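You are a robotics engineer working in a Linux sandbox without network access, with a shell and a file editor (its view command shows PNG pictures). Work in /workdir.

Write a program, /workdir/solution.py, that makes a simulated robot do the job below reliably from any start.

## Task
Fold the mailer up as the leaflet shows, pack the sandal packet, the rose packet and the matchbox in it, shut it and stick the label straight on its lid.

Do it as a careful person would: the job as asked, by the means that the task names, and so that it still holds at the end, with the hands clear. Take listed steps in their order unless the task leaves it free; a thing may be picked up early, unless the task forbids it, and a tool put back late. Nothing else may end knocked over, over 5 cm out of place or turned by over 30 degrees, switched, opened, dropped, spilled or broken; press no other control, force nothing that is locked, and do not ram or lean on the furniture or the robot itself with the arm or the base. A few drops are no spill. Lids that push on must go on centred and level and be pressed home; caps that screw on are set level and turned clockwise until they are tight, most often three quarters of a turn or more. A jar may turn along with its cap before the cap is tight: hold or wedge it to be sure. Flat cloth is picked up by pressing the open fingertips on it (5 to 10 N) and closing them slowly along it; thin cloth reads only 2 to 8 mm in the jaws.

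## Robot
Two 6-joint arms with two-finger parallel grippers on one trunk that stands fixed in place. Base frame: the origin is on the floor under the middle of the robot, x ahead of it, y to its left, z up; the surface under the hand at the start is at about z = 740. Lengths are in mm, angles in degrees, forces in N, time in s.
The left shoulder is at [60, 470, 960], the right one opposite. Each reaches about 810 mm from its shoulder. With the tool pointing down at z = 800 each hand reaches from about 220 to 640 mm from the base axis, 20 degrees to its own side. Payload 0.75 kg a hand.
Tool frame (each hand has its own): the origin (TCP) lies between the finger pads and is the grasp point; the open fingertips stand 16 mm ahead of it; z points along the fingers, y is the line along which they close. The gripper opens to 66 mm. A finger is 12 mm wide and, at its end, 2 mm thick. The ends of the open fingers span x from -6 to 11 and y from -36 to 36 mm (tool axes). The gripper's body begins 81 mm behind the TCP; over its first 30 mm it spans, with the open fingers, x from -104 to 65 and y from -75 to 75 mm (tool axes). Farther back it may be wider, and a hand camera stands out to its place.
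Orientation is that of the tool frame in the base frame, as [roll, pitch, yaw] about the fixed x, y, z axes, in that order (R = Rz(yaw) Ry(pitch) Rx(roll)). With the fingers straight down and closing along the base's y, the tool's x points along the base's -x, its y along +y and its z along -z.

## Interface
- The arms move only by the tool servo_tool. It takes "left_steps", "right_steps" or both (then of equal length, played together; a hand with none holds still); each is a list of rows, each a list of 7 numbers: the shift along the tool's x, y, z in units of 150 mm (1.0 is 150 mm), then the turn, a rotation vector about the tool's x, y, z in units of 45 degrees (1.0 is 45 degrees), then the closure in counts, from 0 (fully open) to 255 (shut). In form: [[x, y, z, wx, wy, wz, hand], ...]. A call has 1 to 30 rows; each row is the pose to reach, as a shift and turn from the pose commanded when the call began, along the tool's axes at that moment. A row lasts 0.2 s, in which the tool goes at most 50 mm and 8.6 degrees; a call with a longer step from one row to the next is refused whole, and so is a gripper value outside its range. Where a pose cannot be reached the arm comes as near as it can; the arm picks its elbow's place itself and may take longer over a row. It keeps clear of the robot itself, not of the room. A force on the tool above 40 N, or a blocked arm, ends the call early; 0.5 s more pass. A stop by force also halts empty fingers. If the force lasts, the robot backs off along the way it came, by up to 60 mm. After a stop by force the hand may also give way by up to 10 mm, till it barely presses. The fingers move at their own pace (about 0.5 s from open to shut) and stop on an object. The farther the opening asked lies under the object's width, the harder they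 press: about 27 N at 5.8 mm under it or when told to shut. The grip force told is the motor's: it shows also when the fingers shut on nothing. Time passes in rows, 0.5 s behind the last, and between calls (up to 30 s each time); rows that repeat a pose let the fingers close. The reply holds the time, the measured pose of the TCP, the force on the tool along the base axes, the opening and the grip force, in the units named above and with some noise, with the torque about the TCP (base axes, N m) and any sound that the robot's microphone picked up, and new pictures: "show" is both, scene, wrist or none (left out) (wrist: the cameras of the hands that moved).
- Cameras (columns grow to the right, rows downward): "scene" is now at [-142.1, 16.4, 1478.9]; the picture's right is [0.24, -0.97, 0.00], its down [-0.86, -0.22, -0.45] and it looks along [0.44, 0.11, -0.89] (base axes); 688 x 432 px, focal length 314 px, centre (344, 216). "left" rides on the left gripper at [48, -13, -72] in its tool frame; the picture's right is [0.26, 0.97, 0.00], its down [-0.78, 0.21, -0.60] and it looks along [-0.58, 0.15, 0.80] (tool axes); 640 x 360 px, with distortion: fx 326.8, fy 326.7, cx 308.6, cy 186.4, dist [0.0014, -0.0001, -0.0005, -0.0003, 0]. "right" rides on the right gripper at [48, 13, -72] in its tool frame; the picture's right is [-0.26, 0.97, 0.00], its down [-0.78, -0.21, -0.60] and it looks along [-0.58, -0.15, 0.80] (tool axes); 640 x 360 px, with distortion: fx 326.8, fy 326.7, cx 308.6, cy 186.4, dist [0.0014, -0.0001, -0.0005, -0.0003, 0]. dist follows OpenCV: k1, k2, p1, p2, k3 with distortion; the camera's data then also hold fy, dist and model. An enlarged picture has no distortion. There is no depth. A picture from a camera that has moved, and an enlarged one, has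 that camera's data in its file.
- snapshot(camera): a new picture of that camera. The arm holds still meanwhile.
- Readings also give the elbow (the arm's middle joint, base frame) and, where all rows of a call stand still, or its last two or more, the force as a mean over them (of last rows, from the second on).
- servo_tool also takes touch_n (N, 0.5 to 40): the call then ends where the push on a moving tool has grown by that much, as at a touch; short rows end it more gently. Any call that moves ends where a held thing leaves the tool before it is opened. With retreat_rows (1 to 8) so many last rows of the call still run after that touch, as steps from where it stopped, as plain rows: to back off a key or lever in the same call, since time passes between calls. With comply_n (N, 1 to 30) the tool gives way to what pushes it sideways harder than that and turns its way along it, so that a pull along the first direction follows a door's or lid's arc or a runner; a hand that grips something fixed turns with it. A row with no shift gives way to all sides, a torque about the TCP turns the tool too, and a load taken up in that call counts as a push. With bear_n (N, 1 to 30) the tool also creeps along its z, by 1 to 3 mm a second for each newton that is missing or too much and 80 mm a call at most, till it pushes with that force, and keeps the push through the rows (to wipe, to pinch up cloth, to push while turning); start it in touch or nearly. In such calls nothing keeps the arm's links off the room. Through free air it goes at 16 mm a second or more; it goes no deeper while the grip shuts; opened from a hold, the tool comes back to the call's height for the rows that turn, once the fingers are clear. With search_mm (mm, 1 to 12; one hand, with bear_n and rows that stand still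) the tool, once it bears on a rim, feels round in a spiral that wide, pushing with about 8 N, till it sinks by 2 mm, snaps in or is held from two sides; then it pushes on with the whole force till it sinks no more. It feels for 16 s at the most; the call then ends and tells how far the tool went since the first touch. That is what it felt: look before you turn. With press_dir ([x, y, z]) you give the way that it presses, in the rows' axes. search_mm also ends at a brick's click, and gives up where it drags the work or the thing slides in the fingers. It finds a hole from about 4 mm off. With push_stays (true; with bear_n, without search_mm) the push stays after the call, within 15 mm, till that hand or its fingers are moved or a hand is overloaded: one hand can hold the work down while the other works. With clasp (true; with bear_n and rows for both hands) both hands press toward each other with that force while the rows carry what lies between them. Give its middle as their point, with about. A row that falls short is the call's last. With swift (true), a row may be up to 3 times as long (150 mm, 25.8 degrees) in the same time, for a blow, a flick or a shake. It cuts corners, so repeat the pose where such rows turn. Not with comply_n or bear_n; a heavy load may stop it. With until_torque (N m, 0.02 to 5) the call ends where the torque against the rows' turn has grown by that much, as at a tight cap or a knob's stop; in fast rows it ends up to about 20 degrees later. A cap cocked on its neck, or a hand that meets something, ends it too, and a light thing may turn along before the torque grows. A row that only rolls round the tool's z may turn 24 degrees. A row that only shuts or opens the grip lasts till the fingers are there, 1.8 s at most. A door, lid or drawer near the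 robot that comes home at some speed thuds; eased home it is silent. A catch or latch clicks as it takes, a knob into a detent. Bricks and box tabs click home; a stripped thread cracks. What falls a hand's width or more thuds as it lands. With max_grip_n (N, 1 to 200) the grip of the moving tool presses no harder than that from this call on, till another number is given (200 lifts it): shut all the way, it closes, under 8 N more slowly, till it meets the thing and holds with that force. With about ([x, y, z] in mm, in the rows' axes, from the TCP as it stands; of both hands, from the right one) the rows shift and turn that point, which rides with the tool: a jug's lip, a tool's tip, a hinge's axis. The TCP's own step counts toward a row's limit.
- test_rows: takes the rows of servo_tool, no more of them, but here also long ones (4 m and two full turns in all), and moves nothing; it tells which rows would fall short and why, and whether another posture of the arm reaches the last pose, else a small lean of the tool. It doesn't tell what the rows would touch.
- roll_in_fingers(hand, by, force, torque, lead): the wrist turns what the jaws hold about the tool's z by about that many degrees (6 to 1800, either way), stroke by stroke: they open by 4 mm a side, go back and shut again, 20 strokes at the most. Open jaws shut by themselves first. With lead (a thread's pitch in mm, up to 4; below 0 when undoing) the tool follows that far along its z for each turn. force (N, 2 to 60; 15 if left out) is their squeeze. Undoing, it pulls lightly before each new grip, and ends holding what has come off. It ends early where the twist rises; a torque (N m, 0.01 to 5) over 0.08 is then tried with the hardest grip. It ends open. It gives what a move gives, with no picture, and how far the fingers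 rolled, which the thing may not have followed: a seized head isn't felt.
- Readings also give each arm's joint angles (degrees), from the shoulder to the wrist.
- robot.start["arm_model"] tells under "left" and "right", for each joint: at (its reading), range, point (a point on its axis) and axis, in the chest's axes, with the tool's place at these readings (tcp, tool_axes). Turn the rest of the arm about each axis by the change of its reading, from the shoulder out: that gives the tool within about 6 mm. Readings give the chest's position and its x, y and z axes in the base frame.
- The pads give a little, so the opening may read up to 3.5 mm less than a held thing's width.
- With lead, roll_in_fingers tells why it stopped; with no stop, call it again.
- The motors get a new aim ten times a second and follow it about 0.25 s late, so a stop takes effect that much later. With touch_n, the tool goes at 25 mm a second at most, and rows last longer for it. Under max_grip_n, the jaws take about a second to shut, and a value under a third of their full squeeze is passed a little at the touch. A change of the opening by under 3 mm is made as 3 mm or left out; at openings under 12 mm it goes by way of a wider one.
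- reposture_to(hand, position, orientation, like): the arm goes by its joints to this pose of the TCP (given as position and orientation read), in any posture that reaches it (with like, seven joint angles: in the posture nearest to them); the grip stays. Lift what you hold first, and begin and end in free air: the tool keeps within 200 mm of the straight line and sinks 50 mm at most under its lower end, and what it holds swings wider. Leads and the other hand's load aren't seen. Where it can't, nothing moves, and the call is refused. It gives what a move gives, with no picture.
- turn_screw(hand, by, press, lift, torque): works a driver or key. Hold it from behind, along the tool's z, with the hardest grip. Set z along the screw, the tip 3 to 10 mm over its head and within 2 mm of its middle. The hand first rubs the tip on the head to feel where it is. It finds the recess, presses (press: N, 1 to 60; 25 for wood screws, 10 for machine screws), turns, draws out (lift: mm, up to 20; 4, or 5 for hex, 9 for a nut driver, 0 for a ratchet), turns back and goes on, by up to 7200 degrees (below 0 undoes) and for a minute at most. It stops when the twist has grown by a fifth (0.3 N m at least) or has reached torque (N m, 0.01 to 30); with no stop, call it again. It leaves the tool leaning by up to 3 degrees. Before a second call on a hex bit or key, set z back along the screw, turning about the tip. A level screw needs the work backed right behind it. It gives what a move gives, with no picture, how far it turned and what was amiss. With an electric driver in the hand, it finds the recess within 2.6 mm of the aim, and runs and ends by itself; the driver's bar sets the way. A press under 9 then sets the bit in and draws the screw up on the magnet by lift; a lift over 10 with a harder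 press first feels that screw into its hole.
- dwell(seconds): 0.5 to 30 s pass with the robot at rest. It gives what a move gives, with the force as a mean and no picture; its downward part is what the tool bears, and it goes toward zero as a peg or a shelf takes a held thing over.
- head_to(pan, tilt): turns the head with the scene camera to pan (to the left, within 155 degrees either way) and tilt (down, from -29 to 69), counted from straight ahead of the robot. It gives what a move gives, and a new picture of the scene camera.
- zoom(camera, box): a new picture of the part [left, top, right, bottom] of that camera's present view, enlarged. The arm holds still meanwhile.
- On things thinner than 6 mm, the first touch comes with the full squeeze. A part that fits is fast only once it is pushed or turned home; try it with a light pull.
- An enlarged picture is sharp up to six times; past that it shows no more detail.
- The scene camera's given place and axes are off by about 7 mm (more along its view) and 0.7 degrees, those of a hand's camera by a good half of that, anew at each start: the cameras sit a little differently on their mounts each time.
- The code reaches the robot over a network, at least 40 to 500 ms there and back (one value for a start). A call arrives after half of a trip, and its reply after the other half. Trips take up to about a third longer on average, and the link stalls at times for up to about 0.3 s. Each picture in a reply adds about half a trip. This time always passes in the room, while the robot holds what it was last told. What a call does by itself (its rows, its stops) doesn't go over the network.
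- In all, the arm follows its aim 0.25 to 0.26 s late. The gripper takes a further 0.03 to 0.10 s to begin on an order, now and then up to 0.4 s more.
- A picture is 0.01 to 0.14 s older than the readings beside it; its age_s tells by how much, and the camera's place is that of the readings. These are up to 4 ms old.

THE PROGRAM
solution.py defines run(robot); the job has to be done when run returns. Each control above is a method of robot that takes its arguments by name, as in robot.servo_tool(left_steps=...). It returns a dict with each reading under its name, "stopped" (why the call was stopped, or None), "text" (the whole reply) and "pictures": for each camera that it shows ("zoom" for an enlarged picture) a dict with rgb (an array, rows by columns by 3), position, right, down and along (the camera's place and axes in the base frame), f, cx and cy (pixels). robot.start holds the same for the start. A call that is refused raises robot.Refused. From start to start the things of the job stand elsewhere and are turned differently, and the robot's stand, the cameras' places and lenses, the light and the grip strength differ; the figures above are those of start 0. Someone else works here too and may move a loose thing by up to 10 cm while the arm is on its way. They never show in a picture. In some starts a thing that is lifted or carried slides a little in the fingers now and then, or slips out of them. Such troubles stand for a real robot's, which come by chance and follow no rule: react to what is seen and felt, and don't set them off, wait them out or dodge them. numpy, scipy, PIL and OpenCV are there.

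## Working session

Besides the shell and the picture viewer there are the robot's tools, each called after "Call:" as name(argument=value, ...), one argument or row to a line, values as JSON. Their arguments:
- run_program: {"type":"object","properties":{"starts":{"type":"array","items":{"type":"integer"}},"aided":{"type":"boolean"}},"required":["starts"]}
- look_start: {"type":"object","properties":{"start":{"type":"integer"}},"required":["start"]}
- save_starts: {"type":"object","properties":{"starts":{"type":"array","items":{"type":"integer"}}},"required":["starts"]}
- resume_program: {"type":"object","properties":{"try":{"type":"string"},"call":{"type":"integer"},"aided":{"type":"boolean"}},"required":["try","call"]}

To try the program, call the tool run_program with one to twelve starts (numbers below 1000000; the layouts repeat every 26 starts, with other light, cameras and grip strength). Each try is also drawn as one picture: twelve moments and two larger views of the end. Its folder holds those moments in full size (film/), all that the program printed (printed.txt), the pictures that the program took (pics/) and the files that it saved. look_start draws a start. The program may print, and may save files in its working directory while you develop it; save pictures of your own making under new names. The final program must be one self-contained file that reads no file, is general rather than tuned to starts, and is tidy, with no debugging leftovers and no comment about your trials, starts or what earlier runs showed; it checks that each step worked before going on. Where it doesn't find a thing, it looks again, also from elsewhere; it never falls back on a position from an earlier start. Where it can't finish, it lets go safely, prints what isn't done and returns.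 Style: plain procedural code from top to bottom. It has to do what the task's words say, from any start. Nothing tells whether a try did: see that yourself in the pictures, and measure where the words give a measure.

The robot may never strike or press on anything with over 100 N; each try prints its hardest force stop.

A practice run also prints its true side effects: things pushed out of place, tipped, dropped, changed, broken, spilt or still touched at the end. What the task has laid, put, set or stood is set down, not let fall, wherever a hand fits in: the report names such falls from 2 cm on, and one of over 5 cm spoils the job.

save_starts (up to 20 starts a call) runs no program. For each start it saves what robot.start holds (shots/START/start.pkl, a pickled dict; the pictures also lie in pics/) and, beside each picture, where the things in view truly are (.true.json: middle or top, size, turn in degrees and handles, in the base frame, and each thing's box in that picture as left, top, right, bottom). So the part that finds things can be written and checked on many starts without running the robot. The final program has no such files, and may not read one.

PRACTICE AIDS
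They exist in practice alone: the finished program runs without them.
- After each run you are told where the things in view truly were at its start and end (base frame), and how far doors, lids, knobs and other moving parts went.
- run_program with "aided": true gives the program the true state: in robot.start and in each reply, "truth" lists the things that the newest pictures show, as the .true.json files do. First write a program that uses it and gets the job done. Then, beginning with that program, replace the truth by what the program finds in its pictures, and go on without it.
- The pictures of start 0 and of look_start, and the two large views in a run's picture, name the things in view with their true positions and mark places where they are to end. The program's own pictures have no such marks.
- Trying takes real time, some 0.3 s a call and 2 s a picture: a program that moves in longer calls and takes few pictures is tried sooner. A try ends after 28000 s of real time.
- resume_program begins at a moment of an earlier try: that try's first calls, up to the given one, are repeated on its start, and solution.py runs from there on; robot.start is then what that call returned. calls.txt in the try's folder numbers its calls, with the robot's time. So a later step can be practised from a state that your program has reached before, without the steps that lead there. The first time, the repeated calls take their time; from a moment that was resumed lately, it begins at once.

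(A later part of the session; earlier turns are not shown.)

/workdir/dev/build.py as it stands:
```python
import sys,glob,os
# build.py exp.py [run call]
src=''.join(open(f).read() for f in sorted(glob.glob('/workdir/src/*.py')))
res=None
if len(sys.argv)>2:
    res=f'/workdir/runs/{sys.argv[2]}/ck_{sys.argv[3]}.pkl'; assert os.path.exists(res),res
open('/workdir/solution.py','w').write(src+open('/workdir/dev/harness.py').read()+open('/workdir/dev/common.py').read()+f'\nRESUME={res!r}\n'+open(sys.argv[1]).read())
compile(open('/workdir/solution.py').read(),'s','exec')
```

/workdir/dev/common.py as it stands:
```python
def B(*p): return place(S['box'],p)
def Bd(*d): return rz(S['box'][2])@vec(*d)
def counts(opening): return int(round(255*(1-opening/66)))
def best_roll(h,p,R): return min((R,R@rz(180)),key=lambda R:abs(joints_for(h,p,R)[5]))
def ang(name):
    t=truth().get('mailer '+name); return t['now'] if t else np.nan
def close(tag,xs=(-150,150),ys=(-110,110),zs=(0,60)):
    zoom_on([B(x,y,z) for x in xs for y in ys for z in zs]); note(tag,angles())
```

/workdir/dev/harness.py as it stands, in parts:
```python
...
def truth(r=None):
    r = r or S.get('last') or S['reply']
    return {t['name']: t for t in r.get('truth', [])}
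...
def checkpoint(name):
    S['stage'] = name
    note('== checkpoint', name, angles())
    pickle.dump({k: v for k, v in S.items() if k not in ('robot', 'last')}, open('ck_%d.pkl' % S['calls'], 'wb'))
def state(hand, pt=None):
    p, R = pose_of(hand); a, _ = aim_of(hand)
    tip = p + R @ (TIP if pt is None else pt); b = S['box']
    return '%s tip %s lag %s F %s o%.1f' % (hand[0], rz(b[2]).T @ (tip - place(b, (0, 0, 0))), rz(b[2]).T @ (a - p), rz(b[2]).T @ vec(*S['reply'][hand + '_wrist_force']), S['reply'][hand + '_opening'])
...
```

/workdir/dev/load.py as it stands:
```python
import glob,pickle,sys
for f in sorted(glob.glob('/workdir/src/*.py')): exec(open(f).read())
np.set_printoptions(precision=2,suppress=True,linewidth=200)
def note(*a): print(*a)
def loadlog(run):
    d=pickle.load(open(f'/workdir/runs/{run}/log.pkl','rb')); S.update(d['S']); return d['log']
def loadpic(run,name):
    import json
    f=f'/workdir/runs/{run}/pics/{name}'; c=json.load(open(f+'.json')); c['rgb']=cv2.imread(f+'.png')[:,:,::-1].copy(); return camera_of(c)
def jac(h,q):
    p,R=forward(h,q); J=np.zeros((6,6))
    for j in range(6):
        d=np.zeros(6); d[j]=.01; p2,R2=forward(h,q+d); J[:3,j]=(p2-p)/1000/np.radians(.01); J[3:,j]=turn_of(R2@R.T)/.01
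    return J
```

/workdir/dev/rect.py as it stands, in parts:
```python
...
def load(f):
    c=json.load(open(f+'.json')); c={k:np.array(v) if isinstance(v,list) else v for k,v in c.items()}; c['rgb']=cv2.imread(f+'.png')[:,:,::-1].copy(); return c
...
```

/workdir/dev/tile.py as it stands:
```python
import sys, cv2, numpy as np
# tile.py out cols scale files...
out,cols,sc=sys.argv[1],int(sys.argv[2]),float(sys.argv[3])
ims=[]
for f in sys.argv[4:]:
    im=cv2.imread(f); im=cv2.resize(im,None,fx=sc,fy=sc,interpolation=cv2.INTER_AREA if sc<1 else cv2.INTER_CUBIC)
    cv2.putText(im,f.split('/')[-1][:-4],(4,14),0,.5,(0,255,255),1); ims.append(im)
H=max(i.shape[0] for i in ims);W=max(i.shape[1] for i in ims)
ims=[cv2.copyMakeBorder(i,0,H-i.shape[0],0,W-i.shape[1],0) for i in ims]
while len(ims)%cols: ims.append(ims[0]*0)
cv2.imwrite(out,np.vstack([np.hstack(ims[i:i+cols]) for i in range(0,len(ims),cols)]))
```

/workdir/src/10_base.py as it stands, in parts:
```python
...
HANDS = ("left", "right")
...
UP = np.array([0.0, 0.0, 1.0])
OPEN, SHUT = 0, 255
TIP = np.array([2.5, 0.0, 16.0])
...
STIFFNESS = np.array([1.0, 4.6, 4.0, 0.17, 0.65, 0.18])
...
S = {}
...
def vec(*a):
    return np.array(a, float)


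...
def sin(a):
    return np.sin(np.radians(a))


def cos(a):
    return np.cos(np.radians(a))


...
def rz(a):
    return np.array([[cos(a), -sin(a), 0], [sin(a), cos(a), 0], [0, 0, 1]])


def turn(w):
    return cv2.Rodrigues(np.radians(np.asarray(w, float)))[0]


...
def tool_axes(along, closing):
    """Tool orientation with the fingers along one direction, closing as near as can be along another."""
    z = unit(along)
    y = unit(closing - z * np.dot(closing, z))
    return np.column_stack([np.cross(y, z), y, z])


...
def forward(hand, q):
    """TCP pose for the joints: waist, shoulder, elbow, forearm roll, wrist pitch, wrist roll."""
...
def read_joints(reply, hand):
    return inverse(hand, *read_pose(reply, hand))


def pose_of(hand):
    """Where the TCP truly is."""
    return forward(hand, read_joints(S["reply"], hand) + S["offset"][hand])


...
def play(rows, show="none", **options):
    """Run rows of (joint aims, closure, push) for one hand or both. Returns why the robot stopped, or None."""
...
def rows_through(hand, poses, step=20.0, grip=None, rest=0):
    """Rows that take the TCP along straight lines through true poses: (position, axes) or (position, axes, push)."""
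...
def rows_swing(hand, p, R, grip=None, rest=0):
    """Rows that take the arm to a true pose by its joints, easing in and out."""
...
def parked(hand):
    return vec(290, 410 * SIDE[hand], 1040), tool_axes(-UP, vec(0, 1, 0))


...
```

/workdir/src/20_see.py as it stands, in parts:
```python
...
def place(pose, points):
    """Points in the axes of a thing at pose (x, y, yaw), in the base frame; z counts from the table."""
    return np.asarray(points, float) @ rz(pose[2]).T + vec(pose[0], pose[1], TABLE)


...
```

```bash
cd /workdir && cat > /tmp/a.py <<'E'
exec(open('/workdir/dev/load.py').read())
L=loadlog('011_start7')
for e,f in zip(L,L[1:]):
    if e['name']=='servo_tool' and e['n'] in (27,29,32,35,38,41,43,46,49,50,51,52):
        r=e['reply']; q=read_joints(r,'left'); 
        tau=jac('left',q).T@np.r_[r['left_wrist_force'],r['left_ft_torque']]
        print(e['n'],'cmd-aim',f['command']['left']-f['aim']['left'],'cmd-q',f['command']['left']-q,'tau',tau,r['left_wrist_force'])
print([ (e['n'],e['reply']['text'].split('head pan')[1][20:300]) for e in L if e['name']=='servo_tool' and len(e['reply']['text'].split('head pan')[1])>25])
print([ (e['n'],e['reply']['text'].split('clock')[0][:300]) for e in L if e['name']=='servo_tool' and len(e['reply']['text'].split('clock')[0])>0])
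E
python3 /tmp/a.py | cut -c1-330
```

```text
27 cmd-aim [-0.17  1.6   1.47 -0.92 -0.47 -0.31] cmd-q [-0.35  1.92  1.23 -0.54 -0.28 -0.33] tau [  0.32 -10.22  -6.68   0.2   -0.64   0.16] [4.5, -5.1, 21.3]
29 cmd-aim [ 0.17  1.61  0.56 -0.24 -0.23  0.3 ] cmd-q [ 0.54  1.81  0.26 -0.24 -0.52  1.03] tau [-0.69 -6.81  0.81  0.07  2.53 -0.07] [-9.3, 11.3, 20.3]
32 cmd-aim [ 0.17  1.61  0.52  1.27 -0.79  0.34] cmd-q [ 0.95  1.87  0.    0.19 -0.54  1.45] tau [-1.42 -7.54  0.84 -0.4   3.33 -0.15] [-11.4, 11.2, 22.4]
35 cmd-aim [ 0.17  1.61  0.47  2.88 -1.46  0.37] cmd-q [ 1.41  1.83  0.26  0.4  -0.87  1.45] tau [-2.1  -7.55  0.87 -0.81  3.95 -0.13] [-12.8, 10.5, 22.4]
38 cmd-aim [ 0.17  1.61  0.38  5.04 -2.38  0.41] cmd-q [ 2.08  2.15  0.22  1.04 -1.47  0.71] tau [-2.78 -9.28  0.41 -1.44  5.43 -0.05] [-15.0, 11.3, 26.9]
41 cmd-aim [-0.17  2.39  1.91 -1.3  -0.42 -0.31] cmd-q [-0.46  2.71  1.66 -0.35 -0.14 -0.43] tau [  0.63 -11.69  -5.64   0.17   0.2    0.11] [1.5, 0.7, 26.5]
43 cmd-aim [ 0.17  2.41  1.   -0.24 -0.33  0.31] cmd-q [ 0.95  2.88  0.12 -0.19 -0.45  1.61] tau [ -0.92 -10.77   0.07   0.07   3.4   -0.11] [-11.8, 14.2, 30.8]
46 cmd-aim [ 0.17  2.41  0.94  2.14 -1.21  0.36] cmd-q [ 1.49  2.8   0.25  0.32 -0.87  1.82] tau [ -2.04 -10.73  -0.34  -0.74   3.72  -0.25] [-13.3, 11.3, 29.7]
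49 cmd-aim [ 0.17  2.4   0.85  4.67 -2.26  0.41] cmd-q [ 2.09  2.97  0.27  0.99 -0.99  1.18] tau [ -2.63 -11.39  -0.2   -1.17   4.8   -0.22] [-15.2, 11.8, 31.5]
50 cmd-aim [ 0.17  2.4   0.8   5.86 -2.78  0.43] cmd-q [ 2.63  3.13  0.23  1.04 -1.28  1.15] tau [ -3.32 -11.63   0.36  -1.54   5.74  -0.18] [-17.9, 13.2, 33.0]
51 cmd-aim [ 0.17  2.4   0.76  6.98 -3.26  0.45] cmd-q [ 2.98  3.9  -0.42  0.82 -0.84  1.36] tau [-0.37  0.23  3.02  0.24  2.34 -0.04] [-7.9, 10.0, 4.1]
52 cmd-aim [ 0.17  2.4   0.71  8.05 -3.71  0.46] cmd-q [ 3.16  4.12 -0.56  1.35 -0.95  1.14] tau [-0.78 -0.37  3.3   0.06  3.15 -0.02] [-10.3, 11.9, 6.7]
[]
[]
```

```bash
cd /workdir && cat > /tmp/a.py <<'E'
exec(open('/workdir/dev/load.py').read())
for h in HANDS:
    E=[];T=[];Q=[]
    for run,mx in (('007_start7',99),('008_start7',99),('009_start7',99),('010_start7',99),('011_start7',50)):
        L=loadlog(run)
        for e,f in zip(L,L[1:]):
            if e['name']=='servo_tool' and e['n']<=mx and h+'_steps' in e['args']:
                r=e['reply']; q=read_joints(r,h)
                if r['stopped']: break
                E.append(f['command'][h]-q); T.append(jac(h,q).T@np.r_[r[h+'_wrist_force'],r[h+'_ft_torque']]); Q.append(q)
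    E=np.array(E);T=np.array(T);print(h,len(E))
    for j in range(6):
        A=np.c_[E[:,j],np.ones(len(E))]
        r=least_squares(lambda x:A@x+T[:,j],[1,0],loss='soft_l1',f_scale=.2)
        print(j,r.x,'rms',np.median(abs(r.fun)),'range e',E[:,j].min(),E[:,j].max(),'range t',T[:,j].min(),T[:,j].max())
E
python3 /tmp/a.py | cut -c1-330
```

```text
left 58
0 [1.25 0.04] rms 0.20120577353082109 range e -0.5414442720123258 2.627100437095052 range t -3.3175801823502393 1.3004929371588285
1 [3.85 0.17] rms 0.8139384214740266 range e -1.200641576506463 3.12911502852878 range t -14.109003203508045 2.154950130016935
2 [ 5.47 -1.31] rms 0.9152492801306803 range e -0.4637421212647439 1.8401258550972557 range t -9.363037424947658 4.39227953447531
3 [1.03 0.1 ] rms 0.24015893580983622 range e -0.932284483097569 2.96724832726764 range t -3.058591355158835 0.6256449295818716
4 [ 3.75 -0.17] rms 1.0624797468912144 range e -2.2788539254029985 0.39010146053004746 range t -2.5584954153416875 6.131256108863125
5 [0.1  0.01] rms 0.05310932074747695 range e -0.9347667347506388 2.3037955518971316 range t -0.28553543825227246 0.1551153373392816
right 85
0 [ 1.13 -0.03] rms 0.21303573560887326 range e -3.2618194444179807 0.2997921873702367 range t -1.063457490974434 4.091536381055546
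1 [ 1.55 -0.12] rms 0.830909194440548 range e -1.5924359298198283 0.9047112828894015 range t -3.3098190175406965 3.552050287034693
2 [ 5.14 -1.07] rms 0.5247985224983123 range e -0.6065208512355014 0.7653105134072575 range t -2.993956045318847 4.159451051529067
3 [ 0.07 -0.07] rms 0.06939715610453841 range e -1.1016987131837368 0.9387492744275736 range t -0.145996979142881 0.9467232082121972
4 [ 0.49 -0.17] rms 1.0948177055028436 range e -1.024014997143258 0.38400536066097857 range t -2.4274592770456795 3.270445589103554
5 [0.01 0.  ] rms 0.055506199422442684 range e -1.3724876040871195 0.7056977201324517 range t -0.13294699573562033 0.2263544825953323
```

```bash
cd /workdir && cat > /tmp/a.py <<'E'
exec(open('/workdir/dev/load.py').read())
L=loadlog('009_start7')
for e,f in zip(L,L[1:]):
    for h,ns in (('right',(29,30,32,33,34,35,37,38,40,41,58,62)),('left',(26,27))):
      if e['name']=='servo_tool' and e['n'] in ns:
        r=e['reply']; q=read_joints(r,h); J=jac(h,q); p,R=forward(h,q)
        Jt=J[:3]+np.cross(J[3:].T,R@TIP/1000).T
        print(h[0],e['n'],'wind',f['command'][h]-f['aim'][h],'res',f['command'][h]-q,'F',r[h+'_wrist_force'],r[h+'_ft_torque'])
        if e['n'] in (35,27): print('   per N Y',Jt.T@rz(S['box'][2])@vec(0,1,0),' per N down',Jt.T@-UP, q)
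E
python3 /tmp/a.py | cut -c1-330
```

```text
l 26 wind [-0.17  0.23 -0.2  -0.25 -0.55  0.3 ] res [ 0.04  0.17 -0.12 -0.08 -0.17  0.18] F [-8.4, 7.6, 4.0] [0.08, -0.05, 0.0]
l 27 wind [-0.17  1.92  1.7   7.88 -0.95  0.21] res [ 1.11  2.66  1.84  2.72 -0.07  0.02] F [3.8, -8.9, 22.4] [-0.3, 0.34, 0.03]
   per N Y [ 0.39 -0.18 -0.3   0.01 -0.21 -0.  ]  per N down [ 0.    0.56  0.29  0.08 -0.01 -0.  ] [-42.53  50.3   76.37 -40.63  47.33 -94.96]
r 29 wind [ 0.17  0.23  0.7  -0.25 -0.55  0.3 ] res [ 0.09  0.34  0.41  0.29 -0.49  0.01] F [-0.6, -0.4, 3.6] [-0.23, 0.07, -0.11]
r 30 wind [ 0.17  0.23  0.27 -0.25 -0.55  0.3 ] res [ 0.07  0.73 -0.04  0.25 -0.89  0.41] F [-4.1, -9.6, 10.3] [-0.39, 0.41, 0.08]
r 32 wind [-1.25  0.39 -0.13 -1.03  0.17 -0.32] res [-1.8   0.57 -0.27  0.72 -0.12 -1.19] F [-6.0, -7.5, 6.7] [-0.07, 0.27, -0.02]
r 33 wind [-1.25  0.39 -0.13 -0.59  0.16 -0.32] res [-1.35  0.41  0.22 -0.34 -0.79  0.16] F [-6.9, -9.4, 4.1] [0.18, 0.05, 0.13]
r 34 wind [-2.33  0.37 -0.17 -2.07  0.16 -0.35] res [-2.67  0.41  0.04 -0.86 -0.43  0.01] F [-8.3, -3.6, 6.8] [-0.24, 0.49, -0.11]
r 35 wind [-2.87  0.3  -0.2  -2.56  0.16 -0.36] res [-3.26  0.3   0.1  -1.1  -0.5   0.02] F [-9.4, -2.4, 6.0] [-0.16, 0.52, -0.09]
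   per N Y [-0.54 -0.05 -0.09 -0.09  0.01 -0.  ]  per N down [0.   0.56 0.32 0.02 0.08 0.  ] [ 67.37  41.59  90.09 -15.31  23.14  -6.51]
r 37 wind [-1.81 -1.17 -0.28 -1.57 -0.04 -0.35] res [-2.3  -1.45 -0.    0.37 -0.42 -0.51] F [-1.1, 10.2, -6.6] [-0.25, 0.13, 0.03]
r 38 wind [-1.63 -1.16 -0.28 -1.43 -0.05 -0.35] res [-2.21 -1.59 -0.05  0.75 -0.26 -0.92] F [-2.9, 5.3, -7.7] [0.17, 0.03, 0.12]
r 40 wind [-1.27 -1.16 -0.26 -1.14 -0.07 -0.34] res [ 0.21 -1.42  0.1   0.08 -0.37  0.34] F [0.8, 0.9, -7.0] [0.24, -0.12, 0.04]
r 41 wind [-1.07 -1.15 -0.25 -0.82 -0.08 -0.33] res [-0.03 -1.44  0.08  0.39 -0.36  0.06] F [0.3, 1.3, -5.7] [0.23, -0.08, 0.08]
```

```bash
cd /workdir && cat > /tmp/a.py <<'E'
exec(open('/workdir/dev/load.py').read())
L=loadlog('011_start7'); h='left'; D=[]
R0=None
for e,f in zip(L,L[1:]):
    if e['n'] in list(range(30,39))+list(range(44,51)):
        r=e['reply']; q=read_joints(r,h); J=jac(h,q); p,R=forward(h,q); o=r[h+'_opening']
        pt=min((vec(2.6,s*o/2,16) for s in (1,-1)),key=lambda v:(R@v)[2])
        Jt=J[:3]+np.cross(J[3:].T,R@pt/1000).T
        D.append((Jt,f['command'][h]-q,pt))
def fit(x,show=False):
    k=np.r_[1.2,4.6,4.0,np.exp(x[:3])]; out=[]
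    for Jt,res,pt in D:
        y=res-x[3:9]; A=Jt.T/k[:,None]
        F=np.linalg.lstsq(A,y,rcond=None)[0]; out.append(y-A@F)
        if show: print(F,y-A@F)
    return np.r_[np.concatenate(out),(x[3:9]-np.array([.17,.23,-.2,.2,-.5,.3]))*1.5]
r=least_squares(fit,np.r_[np.log([.7,2,.2]),np.zeros(6)]); print(np.exp(r.x[:3]),r.x[3:]); fit(r.x,True)
E
python3 /tmp/a.py | cut -c1-330
```

```text
[1.57 2.08 0.05] [ 0.22  0.39 -0.55 -0.01 -0.27  0.29]
[  2.37  -1.58 -15.96] [ 0.13  0.02 -0.08 -0.3   0.29  0.06]
[  2.61  -1.24 -15.76] [ 0.05 -0.05  0.09 -0.13  0.02  0.02]
[  3.01  -1.14 -15.64] [ 0.03  0.02 -0.04 -0.02  0.16  0.03]
[  3.48  -1.14 -16.02] [ 0.    0.05 -0.08  0.12  0.23  0.05]
[  4.29  -1.37 -16.85] [ 0.04 -0.12  0.21 -0.07 -0.03  0.03]
[  3.83  -0.43 -16.46] [ 0.07 -0.11  0.21 -0.11  0.05  0.05]
[  4.23   0.33 -17.35] [ 0.   -0.19  0.29 -0.02 -0.17  0.  ]
[  4.19   1.48 -17.51] [-0.04 -0.05  0.03  0.04 -0.14 -0.03]
[  4.56   1.99 -18.64] [-0.04 -0.07  0.04 -0.04 -0.26 -0.07]
[  4.84  -2.72 -25.52] [ 0.07  0.15 -0.29 -0.27  0.18 -0.  ]
[  3.9   -1.02 -23.8 ] [-0.05  0.09 -0.15  0.16  0.06 -0.01]
[  4.92  -1.31 -24.59] [ 0.    0.09 -0.16 -0.04  0.04 -0.02]
[  5.49  -0.96 -24.8 ] [-0.05  0.21 -0.35  0.15  0.21 -0.01]
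[  6.53  -0.93 -25.91] [-0.03 -0.   -0.   -0.08 -0.28 -0.08]
[  5.43   0.84 -25.1 ] [-0.06  0.13 -0.24  0.18  0.12 -0.01]
[  6.45   1.55 -26.28] [-0.01  0.18 -0.28 -0.06  0.04 -0.04]
```

```bash
cd /workdir && sed -i 's/^STIFFNESS = .*/STIFFNESS = np.array([1.2, 4.6, 4.0, 1.2, 2.0, 0.15])/' src/10_base.py
cat >> dev/common.py <<'E'
def true_box():
    m=truth()['mailer']; return vec(m['centre'][0],m['centre'][1],m['yaw'])
def follow_truth():
    if 'mailer' not in truth(): return
    S.setdefault('bias',S['box']-true_box()); S['box']=true_box()+S['bias']
E
cat > dev/e3.py <<'E'
def experiment():
    S.setdefault('push',{h:np.zeros(3) for h in HANDS})
    h='left'; X=-35
    R0=best_roll(h,B(X,-70,20),tool_axes(-UP,Bd(0,1,0)))
    s=np.sign(R0[:,1]@Bd(0,1,0))
    def P(y,z,a,o):
        R=turn(Bd(-a,0,0))@R0
        return B(X,y,z)-R@vec(2.6,s*o/2,16),R
    def st(tag):
        o=S['reply'][h+'_opening']; p,R=pose_of(h); b=lambda v:(rz(S['box'][2]).T@(p+R@v-B(0,0,0)))[1:]
        note(tag,b(vec(2.6,s*o/2,16)),b(vec(2.6,-s*o/2,16)),'o',o,'g',S['reply'][h+'_grasp_force'],'F',ang('front wall'))
    play({h:rows_swing(h,*P(-44,100,0,60),counts(60))},show='wrist')
    for g,down,tilt,y in ((5,14,-1.4,-44),(15,20,-1.4,-44),(22,22,-1.4,-44),(10,16,-1.4,-40)):
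        follow_truth()
        note('--- variant',g,down,tilt,y,S['box'])
        o=104+y; D=-UP*down
        play({h:rows_through(h,[P(y,12,tilt,o)],grip=counts(o),rest=2)},max_grip_n=200)
        play({h:rows_through(h,[P(y,1.5,tilt,o),(*P(y,1.5,tilt,o),D)],step=4,rest=2)}); st('down')
        play({h:rows_through(h,[(*P(y,1.5,tilt,o-5),D)],grip=counts(o-13),rest=6)},max_grip_n=g); st('pinch')
        o=S['reply'][h+'_opening']; top=0.5
        for a in (1,4,7,10,13,16,20,25,30,35):
            play({h:rows_through(h,[(*P(y,1.5,a,o),D)],step=3)}); st(a)
            if ang('front wall')<top: break
            top=ang('front wall')
        play({h:rows_through(h,[P(y,1.5,a,o),P(y,30,0,o)],step=8)})
        if top>20:
            play({h:rows_through(h,[P(y,80,0,o)],grip=OPEN,rest=3)}); st('free'); break
    play({h:rows_swing(h,*parked(h))}); close('end')
E
python3 dev/build.py dev/e3.py 007_start7 24
```

```text
(no output)
```

Call:
resume_program(
  try="007_start7",
  call=24,
  aided=true,
)

```text
start 7: the program ran to its end; ended at 118 s after 15 calls; force stops 0; side effects: none; picture: runs/012_start7/film.png
truly, at the start (base frame, mm): mailer middle [372.0, 41.0, 741.0], turned -100.0 degrees; sandal packet middle [483.0, -224.0, 751.0], turned -105.0 degrees; mailer inside top [376.0, 40.0, 742.0], turned -100.0 degrees; rose packet middle [542.0, -129.0, 751.0], turned 152.0 degrees; matchbox middle [354.0, -236.0, 748.0], turned 0.0 degrees; label middle [436.0, 347.0, 815.0], turned -108.0 degrees; mailer left front ear middle [317.0, 157.0, 741.0], turned to -0.0 degrees (shut 90.0, open 0.0); mailer left outer wall middle [391.0, 149.0, 741.0], turned to -0.0 degrees (shut 90.0, open 0.0); mailer front wall middle [299.0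, 53.0, 741.0], turned to 0.0 degrees (shut 90.0, open 0.0); mailer left wall top middle [395.0, 175.0, 741.0], turned to -0.0 degrees (shut 90.0, open 0.0); mailer left inner wall middle [399.0, 201.0, 741.0], turned to 0.0 degrees (shut 90.0, open 0.0); mailer right inner wall middle [345.0, -119.0, 741.0], turned to 0.0 degrees (shut 90.0, open 0.0); mailer left back ear middle [462.0, 133.0, 741.0], turned to 0.0 degrees (shut 90.0, open 0.0); mailer right wall top middle [350.0, -93.0, 741.0], turned to -0.0 degrees (shut 90.0, open 0.0); mailer back wall middle [446.0, 28.0, 741.0], turned to -0.0 degrees (shut 90.0, open 0.0); mailer right outer wall middle [354.0, -67.0, 741.0], turned to -0.0 degrees (shut 90.0, open 0.0)
truly, at the end (base frame, mm): mailer middle [371.0, 41.0, 741.0], turned -100.0 degrees; sandal packet middle [483.0, -224.0, 751.0], turned -105.0 degrees; mailer inside top [375.0, 40.0, 742.0], turned -100.0 degrees; rose packet middle [542.0, -129.0, 751.0], turned 152.0 degrees; matchbox middle [354.0, -236.0, 748.0], turned 0.0 degrees; label middle [436.0, 347.0, 815.0], turned -108.0 degrees; purple pot middle [280.0, -386.0, 762.0], turned -90.0 degrees; red pot middle [280.0, -462.0, 762.0], turned -90.0 degrees; green pot middle [280.0, -310.0, 762.0], turned -90.0 degrees; yellow pot middle [280.0, -538.0, 762.0], turned -90.0 degrees; short divider middle [465.0, -381.0, 761.0], turned 0.0 degrees; short divider middle [465.0, -345.0, 761.0], turned 0.0 degrees; label feeder middle [477.0, 333.0, 777.0], turned -108.0 degrees; long divider middle [465.0, -309.0, 761.0], turned 0.0 degrees; gift box middle [465.0, -540.0, 777.0], turned -90.0 degrees; brass burner middle [345.0, -660.0, 768.0], turned -90.0 degrees
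truly, parts that move: mailer left front ear turns from 90 (shut) to 0 (open) degrees: -0 at the start, -0 to -0 on the way, 0 at the end; mailer left outer wall turns from 90 (shut) to 0 (open) degrees: -0 at the start, -0 to -0 on the way, 0 at the end; mailer front wall turns from 90 (shut) to 0 (open) degrees: 0 at the start, 0 to 20.2 on the way, 5.5 at the end; mailer left wall top turns from 90 (shut) to 0 (open) degrees: -0 at the start, -0 to -0 on the way, -0 at the end; mailer left inner wall turns from 90 (shut) to 0 (open) degrees: 0 at the start, 0 to 0 on the way, -0 at the end; mailer right inner wall turns from 90 (shut) to 0 (open) degrees: 0 at the start, 0 to 0 on the way, 0 at the end; mailer left back ear turns from 90 (shut) to 0 (open) degrees: 0 at the start, 0 to 0 on the way, 0 at the end; mailer right wall top turns from 90 (shut) to 0 (open) degrees: -0 at the start, -0 to -0 on the way, -0 at the end
```

```bash
cd /workdir && cut -c1-120 $(ls -d runs/* | tail -1)/notes.txt
```

```text
[25] --- variant 5 14 -1.4 -44 [376.2  41.6 -99.7]
[27] down [-43.9   1.9] [-103.9    0. ] o 60.0 g 0.0 F 0.0
[28] pinch [-44.6   1.9] [-99.    0.4] o 54.5 g 7.2 F 0.3
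[29] 1 [-44.7   1.9] [-99.2   2.9] o 54.5 g 7.1 F 3.3
[30] 4 [-44.6   2. ] [-98.7   5.7] o 54.2 g 6.3 F 6.6
[31] 7 [-44.6   1.7] [-98.4   8.1] o 54.2 g 6.2 F 9.9
[32] 10 [-44.4   2. ] [-97.8  11.2] o 54.2 g 5.6 F 13.3
[33] 13 [-44.6   2.2] [-97.1  14.2] o 53.9 g 5.0 F 16.8
[34] 16 [-44.4   2.5] [-96.   17.1] o 53.6 g 4.2 F 20.2
[35] 20 [-44.6   2.3] [-94.2  20.3] o 52.8 g 0.0 F 14.9
[37] free [-38.2  80.5] [-104.3   80.3] o 66.1 g 0.0 F 5.5
[39] end [371, 41, 741] y-100 t0 
```

```bash
cd /workdir && cat > dev/e3.py <<'E'
def experiment():
    S.setdefault('push',{h:np.zeros(3) for h in HANDS})
    h='left'; X=-35; y=-48; D=-UP*14
    R0=best_roll(h,B(X,-70,20),tool_axes(-UP,Bd(0,1,0)))
    s=np.sign(R0[:,1]@Bd(0,1,0))
    def P(y,z,a,o):
        R=turn(Bd(-a,0,0))@R0
        return B(X,y,z)-R@vec(2.6,s*o/2,16),R
    def st(tag):
        o=S['reply'][h+'_opening']; p,R=pose_of(h); b=lambda v:(rz(S['box'][2]).T@(p+R@v-B(0,0,0)))[1:]
        note(tag,S['reply']['clock'],b(vec(2.6,s*o/2,16)),b(vec(2.6,-s*o/2,16)),'o',o,'g',S['reply'][h+'_grasp_force'],'F',ang('front wall'))
    def go(a,o,step=3,rest=0,**k):
        play({h:rows_through(h,[(*P(y,1.5,a,o),D)],step=step,rest=rest,grip=k.pop('grip',None))},**k); st('a%d'%a); return S['reply'][h+'_opening']
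    play({h:rows_swing(h,*P(y,100,0,56),counts(56))},show='wrist')
    play({h:rows_through(h,[P(y,12,-1.5,56)],rest=2)})
    play({h:rows_through(h,[P(y,1.5,-1.5,56),(*P(y,1.5,-1.5,56),D)],step=4,rest=2)}); st('down')
    o=go(-1.5,51,rest=6,grip=counts(43),max_grip_n=7)
    for a in (8,16,24,30): go(a,o)
    go(30,56,grip=counts(56),max_grip_n=200); go(0,56,step=8)
    for t in (1,2,4,8): S['reply']=S['robot'].dwell(seconds=t); st('dwell')
    w=48*cos(ang('front wall'))+2
    o=go(0,w,rest=6,grip=counts(w-8),max_grip_n=7)
    for a in (15,30): go(a,o)
    o=go(30,o+5,grip=counts(o+5),max_grip_n=200); go(0,o,step=8)
    for t in (1,4): S['reply']=S['robot'].dwell(seconds=t); st('dwell')
    for w in (35,28,20,12,2): go(0,w,rest=2,grip=counts(w),max_grip_n=12,show='wrist')
    checkpoint('clamped')
    for a in (0,10,20,30,40):
        go(a,2,grip=SHUT,rest=1,max_grip_n=12); go(0,40,step=8,grip=counts(40),max_grip_n=200)
        for t in (1,4): S['reply']=S['robot'].dwell(seconds=t); st('dwell')
        go(0,2,grip=SHUT,rest=4,max_grip_n=12)
    go(0,20,step=8,grip=counts(20),max_grip_n=200)
    play({h:rows_through(h,[P(y,1.5,0,20),P(y,90,0,20)])})
    play({h:rows_swing(h,*parked(h))}); close('end')
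E
python3 dev/build.py dev/e3.py 007_start7 24
```

```text
(no output)
```

Call:
resume_program(
  try="007_start7",
  call=24,
  aided=true,
)

```text
start 7: the program ran to its end; ended at 234 s after 55 calls; force stops 1, the hardest at 40 N; side effects: none; picture: runs/013_start7/film.png
truly, at the start (base frame, mm): mailer middle [372.0, 41.0, 741.0], turned -100.0 degrees; sandal packet middle [483.0, -224.0, 751.0], turned -105.0 degrees; mailer inside top [376.0, 40.0, 742.0], turned -100.0 degrees; rose packet middle [542.0, -129.0, 751.0], turned 152.0 degrees; matchbox middle [354.0, -236.0, 748.0], turned 0.0 degrees; label middle [436.0, 347.0, 815.0], turned -108.0 degrees; mailer left front ear middle [317.0, 157.0, 741.0], turned to -0.0 degrees (shut 90.0, open 0.0); mailer left outer wall middle [391.0, 149.0, 741.0], turned to -0.0 degrees (shut 90.0, open 0.0); mailer front wall middle [299.0, 53.0, 741.0], turned to 0.0 degrees (shut 90.0, open 0.0); mailer left wall top middle [395.0, 175.0, 741.0], turned to -0.0 degrees (shut 90.0, open 0.0); mailer left inner wall middle [399.0, 201.0, 741.0], turned to 0.0 degrees (shut 90.0, open 0.0); mailer right inner wall middle [345.0, -119.0, 741.0], turned to 0.0 degrees (shut 90.0, open 0.0); mailer left back ear middle [462.0, 133.0, 741.0], turned to 0.0 degrees (shut 90.0, open 0.0); mailer right wall top middle [350.0, -93.0, 741.0], turned to -0.0 degrees (shut 90.0, open 0.0); mailer back wall middle [446.0, 28.0, 741.0], turned to -0.0 degrees (shut 90.0, open 0.0); mailer right outer wall middle [354.0, -67.0, 741.0], turned to -0.0 degrees (shut 90.0, open 0.0)
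truly, at the end (base frame, mm): mailer middle [385.0, 42.0, 741.0], turned -99.0 degrees; sandal packet middle [483.0, -224.0, 751.0], turned -105.0 degrees; mailer inside top [389.0, 41.0, 742.0], turned -99.0 degrees; rose packet middle [553.0, -139.0, 751.0], turned 140.0 degrees; matchbox middle [354.0, -236.0, 748.0], turned 0.0 degrees; label middle [436.0, 347.0, 815.0], turned -108.0 degrees; purple pot middle [280.0, -386.0, 762.0], turned -90.0 degrees; red pot middle [280.0, -462.0, 762.0], turned -90.0 degrees; green pot middle [280.0, -310.0, 762.0], turned -90.0 degrees; yellow pot middle [280.0, -538.0, 762.0], turned -90.0 degrees; short divider middle [465.0, -381.0, 761.0], turned 0.0 degrees; short divider middle [465.0, -345.0, 761.0], turned 0.0 degrees; label feeder middle [477.0, 333.0, 777.0], turned -108.0 degrees; long divider middle [465.0, -309.0, 761.0], turned 0.0 degrees; gift box middle [465.0, -540.0, 777.0], turned -90.0 degrees; brass burner middle [345.0, -660.0, 768.0], turned -90.0 degrees
truly, parts that move: mailer left front ear turns from 90 (shut) to 0 (open) degrees: -0 at the start, -0 to 0.1 on the way, 0.1 at the end; mailer left outer wall turns from 90 (shut) to 0 (open) degrees: -0 at the start, -0 to 0.3 on the way, 0.2 at the end; mailer front wall turns from 90 (shut) to 0 (open) degrees: 0 at the start, 0 to 49.6 on the way, 17.5 at the end; mailer left wall top turns from 90 (shut) to 0 (open) degrees: -0 at the start, -0 to -0 on the way, 0 at the end; mailer left inner wall turns from 90 (shut) to 0 (open) degrees: 0 at the start, 0 to 0 on the way, -0 at the end; mailer right inner wall turns from 90 (shut) to 0 (open) degrees: 0 at the start, 0 to 0 on the way, 0 at the end; mailer left back ear turns from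 90 (shut) to 0 (open) degrees: 0 at the start, 0 to 0 on the way, 0 at the end; mailer right wall top turns from 90 (shut) to 0 (open) degrees: -0 at the start, -0 to -0 on the way, -0 at the end
```

```bash
cd /workdir && cut -c1-120 $(ls -d runs/* | tail -1)/notes.txt
```

```text
[27] down 100.8 [-47.8   2. ] [-103.8    0.1] o 56.0 g 0.1 F 0.0
[28] a-1 102.9 [-48.6   1.9] [-99.1   0.4] o 50.5 g 8.7 F 0.4
[29] a8 104.5 [-48.7   2. ] [-98.5   8.8] o 50.2 g 7.8 F 10.6
[30] a16 106.0 [-48.5   2.3] [-96.5  16. ] o 49.9 g 7.0 F 19.2
[31] a24 107.4 [-48.4   2.6] [-93.7  22.7] o 49.6 g 5.6 F 27.8
[32] a30 108.6 [-48.3   2.6] [-91.1  27.1] o 49.3 g 4.4 F 33.9
[33] a30 110.0 [-47.6   2.4] [-95.5  29.7] o 55.1 g 0.1 F 11.1
[34] a0 111.8 [-48.    1.9] [-104.3    1.9] o 56.3 g 0.2 F 11.1
[35] dwell 113.4 [-48.   2.] [-104.3    1.7] o 56.3 g 0.5 F 11.1
[36] dwell 116.0 [-48.   2.] [-104.5    1.6] o 56.5 g 0.9 F 11.1
[37] dwell 120.7 [-48.1   2. ] [-104.6    1.6] o 56.5 g 1.1 F 11.1
[38] dwell 129.3 [-48.2   2. ] [-104.7    1.6] o 56.5 g 1.2 F 11.1
[39] a0 131.5 [-49.5   1.9] [-98.5   1.9] o 49.0 g 8.1 F 11.4
[40] a15 134.0 [-49.5   2.3] [-96.2  14.8] o 48.4 g 6.3 F 27.6
[41] a30 136.7 [-50.8   2.4] [-90.4  25.3] o 45.8 g 6.6 F 40.9
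[42] a30 138.1 [-49.8   2.4] [-95.3  28.6] o 52.5 g 0.0 F 16.6
[43] a0 139.9 [-50.2   1.7] [-103.6    1.9] o 53.4 g 0.1 F 16.6
[44] dwell 141.5 [-50.2   1.7] [-103.8    1.7] o 53.6 g 0.0 F 16.6
[45] dwell 146.2 [-50.3   1.7] [-103.9    1.7] o 53.6 g 0.1 F 16.6
[46] a0 147.8 [-50.    1.5] [-94.1   1.9] o 44.1 g 9.8 F 17.4
[47] a0 149.3 [-47.1   2. ] [-89.7   2.2] o 42.6 g 9.4 F 18.1
[48] a0 150.8 [-45.2   2. ] [-87.8   2.2] o 42.6 g 9.8 F 18.2
[49] a0 152.3 [-42.1   2. ] [-84.7   2.4] o 42.6 g 9.6 F 18.4
[50] a0 153.8 [-38.4   2.2] [-81.    2.6] o 42.6 g 10.0 F 18.6
[50] == checkpoint clamped [385, 32, 741] y-100 t0 F=19 B=0 eLF=0 eRF=0 eLB=0 oL=0 oR=0 tL=0 tR=0 iL=0
[51] a0 159.7 [-37.7   2.2] [-80.3   2.6] o 42.6 g 10.1 F 18.6
[52] a0 161.0 [-44.1   2.6] [-85.9   2.3] o 41.8 g 7.0 F 18.2
[53] dwell 162.6 [-44.3   2.6] [-86.1   2.3] o 41.8 g 7.5 F 18.2
[54] dwell 167.2 [-44.6   2.6] [-86.4   2.3] o 41.8 g 7.4 F 18.2
[55] a0 170.1 [-37.3   2.4] [-78.8   2.8] o 41.5 g 9.9 F 19.1
[56] a10 171.9 [-35.1   2.6] [-75.9  10.2] o 41.5 g 9.7 F 29.1
[57] a0 173.1 [-43.2   2.6] [-84.7   2.3] o 41.5 g 9.9 F 18.5
[58] dwell 174.8 [-43.4   2.6] [-84.9   2.3] o 41.5 g 9.6 F 18.5
[59] dwell 179.4 [-43.7   2.6] [-85.2   2.2] o 41.5 g 9.3 F 18.5
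[60] a0 182.2 [-35.8   2.5] [-77.    2.7] o 41.2 g 9.9 F 19.5
[61] a20 185.1 [-33.    3.4] [-71.8  17.3] o 41.2 g 9.4 F 38.9
[62] a0 186.5 [-43.5   2.6] [-84.7   2.3] o 41.2 g 9.2 F 18.9
[63] dwell 188.2 [-43.9   2.7] [-85.1   2.2] o 41.2 g 9.6 F 18.8
[64] dwell 192.8 [-44.4   2.9] [-85.5   2.4] o 41.2 g 9.3 F 18.9
[65] a0 195.6 [-37.4   2.6] [-78.3   2.8] o 40.9 g 9.6 F 19.9
[66] a30 200.0 [-33.3   3.8] [-68.7  24.2] o 40.9 g 9.7 F 49.6
[67] a0 201.8 [-43.5   2.4] [-85.3   2.2] o 41.8 g 6.2 F 19.4
[68] dwell 203.4 [-43.7   2.5] [-85.5   2.2] o 41.8 g 6.6 F 19.3
[69] dwell 208.1 [-44.1   2.4] [-85.8   2.1] o 41.8 g 6.2 F 19.3
[70] a0 210.9 [-35.4   2.3] [-76.9   2.5] o 41.5 g 11.9 F 20.2
[71]   !! stopped in row 18 (left hand): the force on the tool passed its limit at 40 N (the readings are from after the
[71] a40 215.0 [-32.3   3. ] [-68.9  25.9] o 43.2 g 0.1 F 23.2
[72] a0 216.9 [-45.7   2.3] [-85.7   1.8] o 40.0 g 0.0 F 14.3
[73] dwell 218.5 [-45.7   2.3] [-85.7   1.8] o 40.0 g 0.1 F 14.3
[74] dwell 223.1 [-46.    2.3] [-86.    1.8] o 40.0 g 0.1 F 14.3
[75] a0 226.0 [-52.6   1.8] [-65.5   1.8] o 13.0 g 6.5 F 14.1
[76] a0 227.0 [-48.4   2.2] [-68.4   1.9] o 20.0 g 0.0 F 13.4
[79] end [385, 42, 741] y-99 t0 
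```

```bash
cd /workdir
cat >> dev/common.py <<'E'
def lowest(R,opening,sides=(1,-1)):
    pts=[vec(x,s*(opening/2+t),16) for x in (-2.3,7.6) for t in (0,2.0) for s in sides]
    return min(pts,key=lambda p:(R@p)[2])
def mf(p): return rz(S['box'][2]).T@(p-B(0,0,0))
def pry(h,hinge,out,length,top=40,name=None,lean=0):
    """hinge: mailer point on the crease; out: mailer direction to the free edge"""
    out=Bd(*out); c=B(*hinge)-out*2.5+UP*1.5; axis=np.cross(out,UP); D=-UP*14
    R0=best_roll(h,c,tool_axes(-UP+axis*np.tan(np.radians(lean)),out)); s=-np.sign(R0[:,1]@out)
    tx=lowest(R0,0)[0] if lean else 2.6
    def P(z,a,o):
        R=turn(axis*a)@R0
        return c+UP*z-R@vec(tx,s*o/2,16),R
    w=length+8
    play({h:rows_swing(h,*P(90,0,w),counts(w))},max_grip_n=200)
    play({h:rows_through(h,[P(11,-1.5,w)],rest=2)})
    play({h:rows_through(h,[P(0,-1.5,w),(*P(0,-1.5,w),D)],step=4,rest=2)})
    play({h:rows_through(h,[(*P(0,-1.5,w-5),D)],grip=counts(w-13),rest=6)},max_grip_n=7,show='wrist')
    o=S['reply'][h+'_opening']; note('pinched',o,S['reply'][h+'_grasp_force'])
    play({h:rows_through(h,[(*P(0,a,o),D) for a in np.linspace(5,top,5)],step=4)},show='wrist'); note('pried',S['reply'][h+'_opening'],S['reply'][h+'_grasp_force'],ang(name))
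    play({h:rows_through(h,[(*P(0,top,w),D)],grip=counts(w),rest=1)},max_grip_n=200)
    play({h:rows_through(h,[P(0,top,w),P(15,top*.6,w),P(80,0,w)],step=12)},show='wrist'); note('left',ang(name))
E
cat > dev/e3.py <<'E'
def experiment():
    S.setdefault('push',{h:np.zeros(3) for h in HANDS})
    pry('left',(-35,-51,0),(0,-1,0),48,top=45,name='front wall')
    checkpoint('pried')
    h='left'; R=best_roll(h,B(-50,20,20),tool_axes(Bd(.7,0,-1),Bd(0,1,0))); pt=lowest(R,0)*vec(1,0,1); P=lambda x,y,z:(B(x,y,z)-R@pt,R)
    play({h:rows_through(h,[P(-40,22,80)],grip=counts(36))})
    play({h:rows_through(h,[P(-40,22,12)],rest=2)})
    play({h:rows_through(h,[P(-40,22,1.5),(*P(-40,22,1.5),-UP*18)],step=4,rest=2)}); note(state(h,pt))
    h='right'
    R=best_roll(h,B(50,-100,20),tool_axes(Bd(-.6,.3,-1),Bd(0,1,.3)))
    s=-np.sign(R[:,1]@Bd(0,1,0)); pt=lowest(R,66,(s,))*vec(1,0,1)+vec(0,s*33,0); P=lambda x,y,z:(B(x,y,z)-R@pt,R)
    arc=lambda a,r=40:P(50,-51-r*cos(a)-1.5*sin(a),max(2,r*sin(a)))
    play({h:rows_swing(h,*P(50,-112,100),OPEN)})
    play({h:rows_through(h,[P(50,-112,2)],rest=2)}); note(state(h,pt))
    def Q(a): # tip place that brings the wall to angle a
        if a<65:
            e=vec(-51-48*cos(a),48*sin(a)); d=min(12,e[1]-2); return P(50,e[0]+d*.4,e[1]-d)
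        return arc(a,36)
    cur=20
    for a,wait in ((60,0),(90,0),(90,10),(110,0),(130,0),(150,0)):
        play({h:rows_through(h,[Q(x) for x in np.arange(cur,a+1,10)],step=8,rest=1)},show='wrist'); note('to',a,state(h,pt),ang('front wall'))
        if wait: S['reply']=S['robot'].dwell(seconds=wait)
        cur=20 if a<100 else 40
        play({h:rows_through(h,[Q(x) for x in np.arange(a,cur-1,-10)],step=12,rest=2)},show='wrist'); note('back',ang('front wall'))
        S['reply']=S['robot'].dwell(seconds=5); note('5s',ang('front wall'))
    for t in (10,30,30): S['reply']=S['robot'].dwell(seconds=t); note(t,ang('front wall'))
    close('end')
E
python3 dev/build.py dev/e3.py 007_start7 24
```

```text
(no output)
```

Call:
resume_program(
  try="007_start7",
  call=24,
  aided=true,
)

```text
start 7: the program ran to its end; ended at 278 s after 35 calls; force stops 0; side effects: order is still touched; order right inner is still touched; order back is still touched; picture: runs/014_start7/film.png
truly, at the start (base frame, mm): mailer middle [372.0, 41.0, 741.0], turned -100.0 degrees; sandal packet middle [483.0, -224.0, 751.0], turned -105.0 degrees; mailer inside top [376.0, 40.0, 742.0], turned -100.0 degrees; rose packet middle [542.0, -129.0, 751.0], turned 152.0 degrees; matchbox middle [354.0, -236.0, 748.0], turned 0.0 degrees; label middle [436.0, 347.0, 815.0], turned -108.0 degrees; mailer left front ear middle [317.0, 157.0, 741.0], turned to -0.0 degrees (shut 90.0, open 0.0); mailer left outer wall middle [391.0, 149.0, 741.0], turned to -0.0 degrees (shut 90.0, open 0.0); mailer front wall middle [299.0, 53.0, 741.0], turned to 0.0 degrees (shut 90.0, open 0.0); mailer left wall top middle [395.0, 175.0, 741.0], turned to -0.0 degrees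 (shut 90.0, open 0.0); mailer left inner wall middle [399.0, 201.0, 741.0], turned to 0.0 degrees (shut 90.0, open 0.0); mailer right inner wall middle [345.0, -119.0, 741.0], turned to 0.0 degrees (shut 90.0, open 0.0); mailer left back ear middle [462.0, 133.0, 741.0], turned to 0.0 degrees (shut 90.0, open 0.0); mailer right wall top middle [350.0, -93.0, 741.0], turned to -0.0 degrees (shut 90.0, open 0.0); mailer back wall middle [446.0, 28.0, 741.0], turned to -0.0 degrees (shut 90.0, open 0.0); mailer right outer wall middle [354.0, -67.0, 741.0], turned to -0.0 degrees (shut 90.0, open 0.0)
truly, at the end (base frame, mm): mailer middle [315.0, 69.0, 858.0], turned 157.0 degrees; sandal packet middle [483.0, -224.0, 751.0], turned -105.0 degrees; mailer inside top [314.0, 69.0, 862.0], turned 157.0 degrees; rose packet middle [542.0, -129.0, 751.0], turned 152.0 degrees; matchbox middle [354.0, -236.0, 748.0], turned 0.0 degrees; label middle [436.0, 347.0, 815.0], turned -108.0 degrees; mailer front wall middle [343.0, 80.0, 789.0], turned to 8.7 degrees (shut 90.0, open 0.0); mailer left front ear middle [435.0, 41.0, 821.0], turned to 0.3 degrees (shut 90.0, open 0.0); mailer left outer wall middle [413.0, 28.0, 890.0], turned to 0.2 degrees (shut 90.0, open 0.0); mailer left wall top middle [436.0, 18.0, 897.0], turned to -0.0 degrees (shut 90.0, open 0.0); mailer right inner wall middle [197.0, 42.0, 810.0], turned to -4.9 degrees (shut 90.0, open 0.0); mailer right wall top middle [209.0, 63.0, 817.0], turned to -5.4 degrees (shut 90.0, open 0.0); mailer back wall middle [289.0, 61.0, 928.0], turned to -0.1 degrees (shut 90.0, open 0.0); mailer right outer wall middle [225.0, 83.0, 825.0], turned to -68.9 degrees (shut 90.0, open 0.0); mailer right front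 ear middle [250.0, 120.0, 760.0], turned to 3.9 degrees (shut 90.0, open 0.0); mailer left inner wall middle [459.0, 9.0, 905.0], turned to -0.0 degrees (shut 90.0, open 0.0)
truly, parts that move: mailer left front ear turns from 90 (shut) to 0 (open) degrees: -0 at the start, -0 to 0.3 on the way, 0.3 at the end; mailer left outer wall turns from 90 (shut) to 0 (open) degrees: -0 at the start, -0 to 0.3 on the way, 0.2 at the end; mailer front wall turns from 90 (shut) to 0 (open) degrees: 0 at the start, 0 to 9 on the way, 8.7 at the end; mailer left wall top turns from 90 (shut) to 0 (open) degrees: -0 at the start, -0 to -0 on the way, -0 at the end; mailer left inner wall turns from 90 (shut) to 0 (open) degrees: 0 at the start, 0 to 0 on the way, -0 at the end; mailer right inner wall turns from 90 (shut) to 0 (open) degrees: 0 at the start, -4.9 to 0 on the way, -4.9 at the end; mailer left back ear turns from 90 (shut) to 0 (open) degrees: 0 at the start, 0 to 0 on the way, -0 at the end; mailer right wall top turns from 90 (shut) to 0 (open) degrees: -0 at the start, -6.3 to -0 on the way, -5.4 at the end
```

```bash
cd /workdir && cut -c1-160 $(ls -d runs/* | tail -1)/notes.txt
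```

```text
[28] pinched 49.9 8.5
[29] pried 42.0 0.0 5.6
[31] left 8.3
[31] == checkpoint pried [347, 45, 863] y-100 t63 F=8 B=-2 eLF=0 eRF=0 eLB=0 oL=0 oR=0 tL=0 tR=0 iL=0
[32]   !! row 22 (row 22: joint 6 at its end (1 is at the shoulder); short by 5.0 mm and 7.0 degrees)
[33]   !! row 1 (row 1: joint 6 at its end (1 is at the shoulder); short by 8.0 mm and 4.0 degrees)
[34]   !! row 1 (row 1: joint 6 at its end (1 is at the shoulder); short by 5.0 mm and 2.0 degrees)
[34] l tip [-32.7 -11.   83.9] lag [0. 0. 0.] F [-1.1 -3.7  7.6] o36.5
[36]   !! row 4 (row 4: the arm would meet the robot's body; short by 10.0 mm and 0.0 degrees)
[36] r tip [  51.6 -112.8   31.2] lag [0. 0. 0.] F [-0.9  0.5  2.4] o66.1
[37] to 60 r tip [ 53.1 -71.6  24.4] lag [-2.7  1.2  5.4] F [-0.8  0.2 -5.9] o66.1 8.8
[38] back 8.8
[39] 5s 8.8
[40] to 90 r tip [ 51.6 -53.9  32.5] lag [-1.2  1.3  3.7] F [ 6.7 -2.1  2.8] o66.1 8.8
[41] back 8.8
[42] 5s 8.8
[43] to 90 r tip [ 52.4 -54.2  31.9] lag [-1.9  1.6  4.2] F [ 8.1 -2.   3. ] o66.1 8.8
[45] back 8.8
[46] 5s 8.8
[47] to 110 r tip [ 52.3 -41.5  30.4] lag [-1.9  1.2  3.6] F [ 8.2 -3.6  2.3] o66.1 8.8
[48] back 8.8
[49] 5s 8.8
[50] to 130 r tip [ 51.5 -31.5  23.5] lag [-1.2  2.3  4.2] F [ 6.4 -3.5  3.7] o66.1 8.8
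[51] back 8.8
[52] 5s 8.8
[53] to 150 r tip [ 51.2 -23.1  14.2] lag [-1.   2.4  3.9] F [ 6.6 -3.4  4.1] o66.1 8.8
[54] back 8.8
[55] 5s 8.8
[56] 10 8.8
[57] 30 8.7
[58] 30 8.7
[59] end [315, 69, 858] y157 t77 F=9 B=0 eLF=0 eRF=4 oL=0 oR=-69 tL=0 tR=-5 iL=0 iR=-5
```

```bash
cd /workdir && R=runs/014_start7; python3 dev/tile.py view/a.png 3 0.7 $(ls $R/pics/*_left.png | head -3) $(ls $R/film/*.png | sed -n '5,7p'); cat > /tmp/a.py <<'E'
exec(open('/workdir/dev/load.py').read())
L=loadlog('014_start7')
for e in L:
    if 26<=e['n']<=31:
        r=e['reply']; T={t['name']:t for t in r.get('truth',[])}; p,R=forward('left',read_joints(r,'left')+S['offset']['left']); o=r['left_opening']
        print(e['n'],T['mailer']['centre'],T['mailer']['tilt'],[rz(S['box'][2]).T@(p+R@vec(2.6,s*o/2,16)-place(S['box'],(0,0,0))) for s in (1,-1)],o,r['left_wrist_force'],r['stopped'])
E
python3 /tmp/a.py
```

```text
26 [372.0, 41.0, 741.0] 0 [array([-34.7 , -48.2 ,  12.72]), array([ -34.89, -104.18,   11.22])] 56.0 [0.8, -1.2, 3.8] None
27 [372.0, 41.0, 741.0] 0 [array([-35.31, -48.39,   1.92]), array([ -35.39, -104.36,    0.03])] 56.0 [1.7, -3.6, 19.7] None
28 [372.0, 41.0, 741.0] 0 [array([-35.2 , -49.54,   1.82]), array([-35.45, -99.42,   0.32])] 49.9 [-5.2, 7.5, 18.1] None
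29 [371.0, 41.0, 741.0] 0 [array([-34.86, -49.01,   2.69]), array([-34.58, -78.91,  32.19])] 42.0 [-6.9, 8.4, 16.8] None
30 [373.0, 40.0, 741.0] 0 [array([-34.05, -47.16,   2.81]), array([-33.75, -85.96,  41.08])] 54.5 [6.2, -6.0, 11.1] None
31 [347.0, 45.0, 863.0] 63 [array([-34.94, -49.42,  81.26]), array([ -35.15, -105.42,   81.31])] 56.0 [6.2, -9.8, -3.3] None
```

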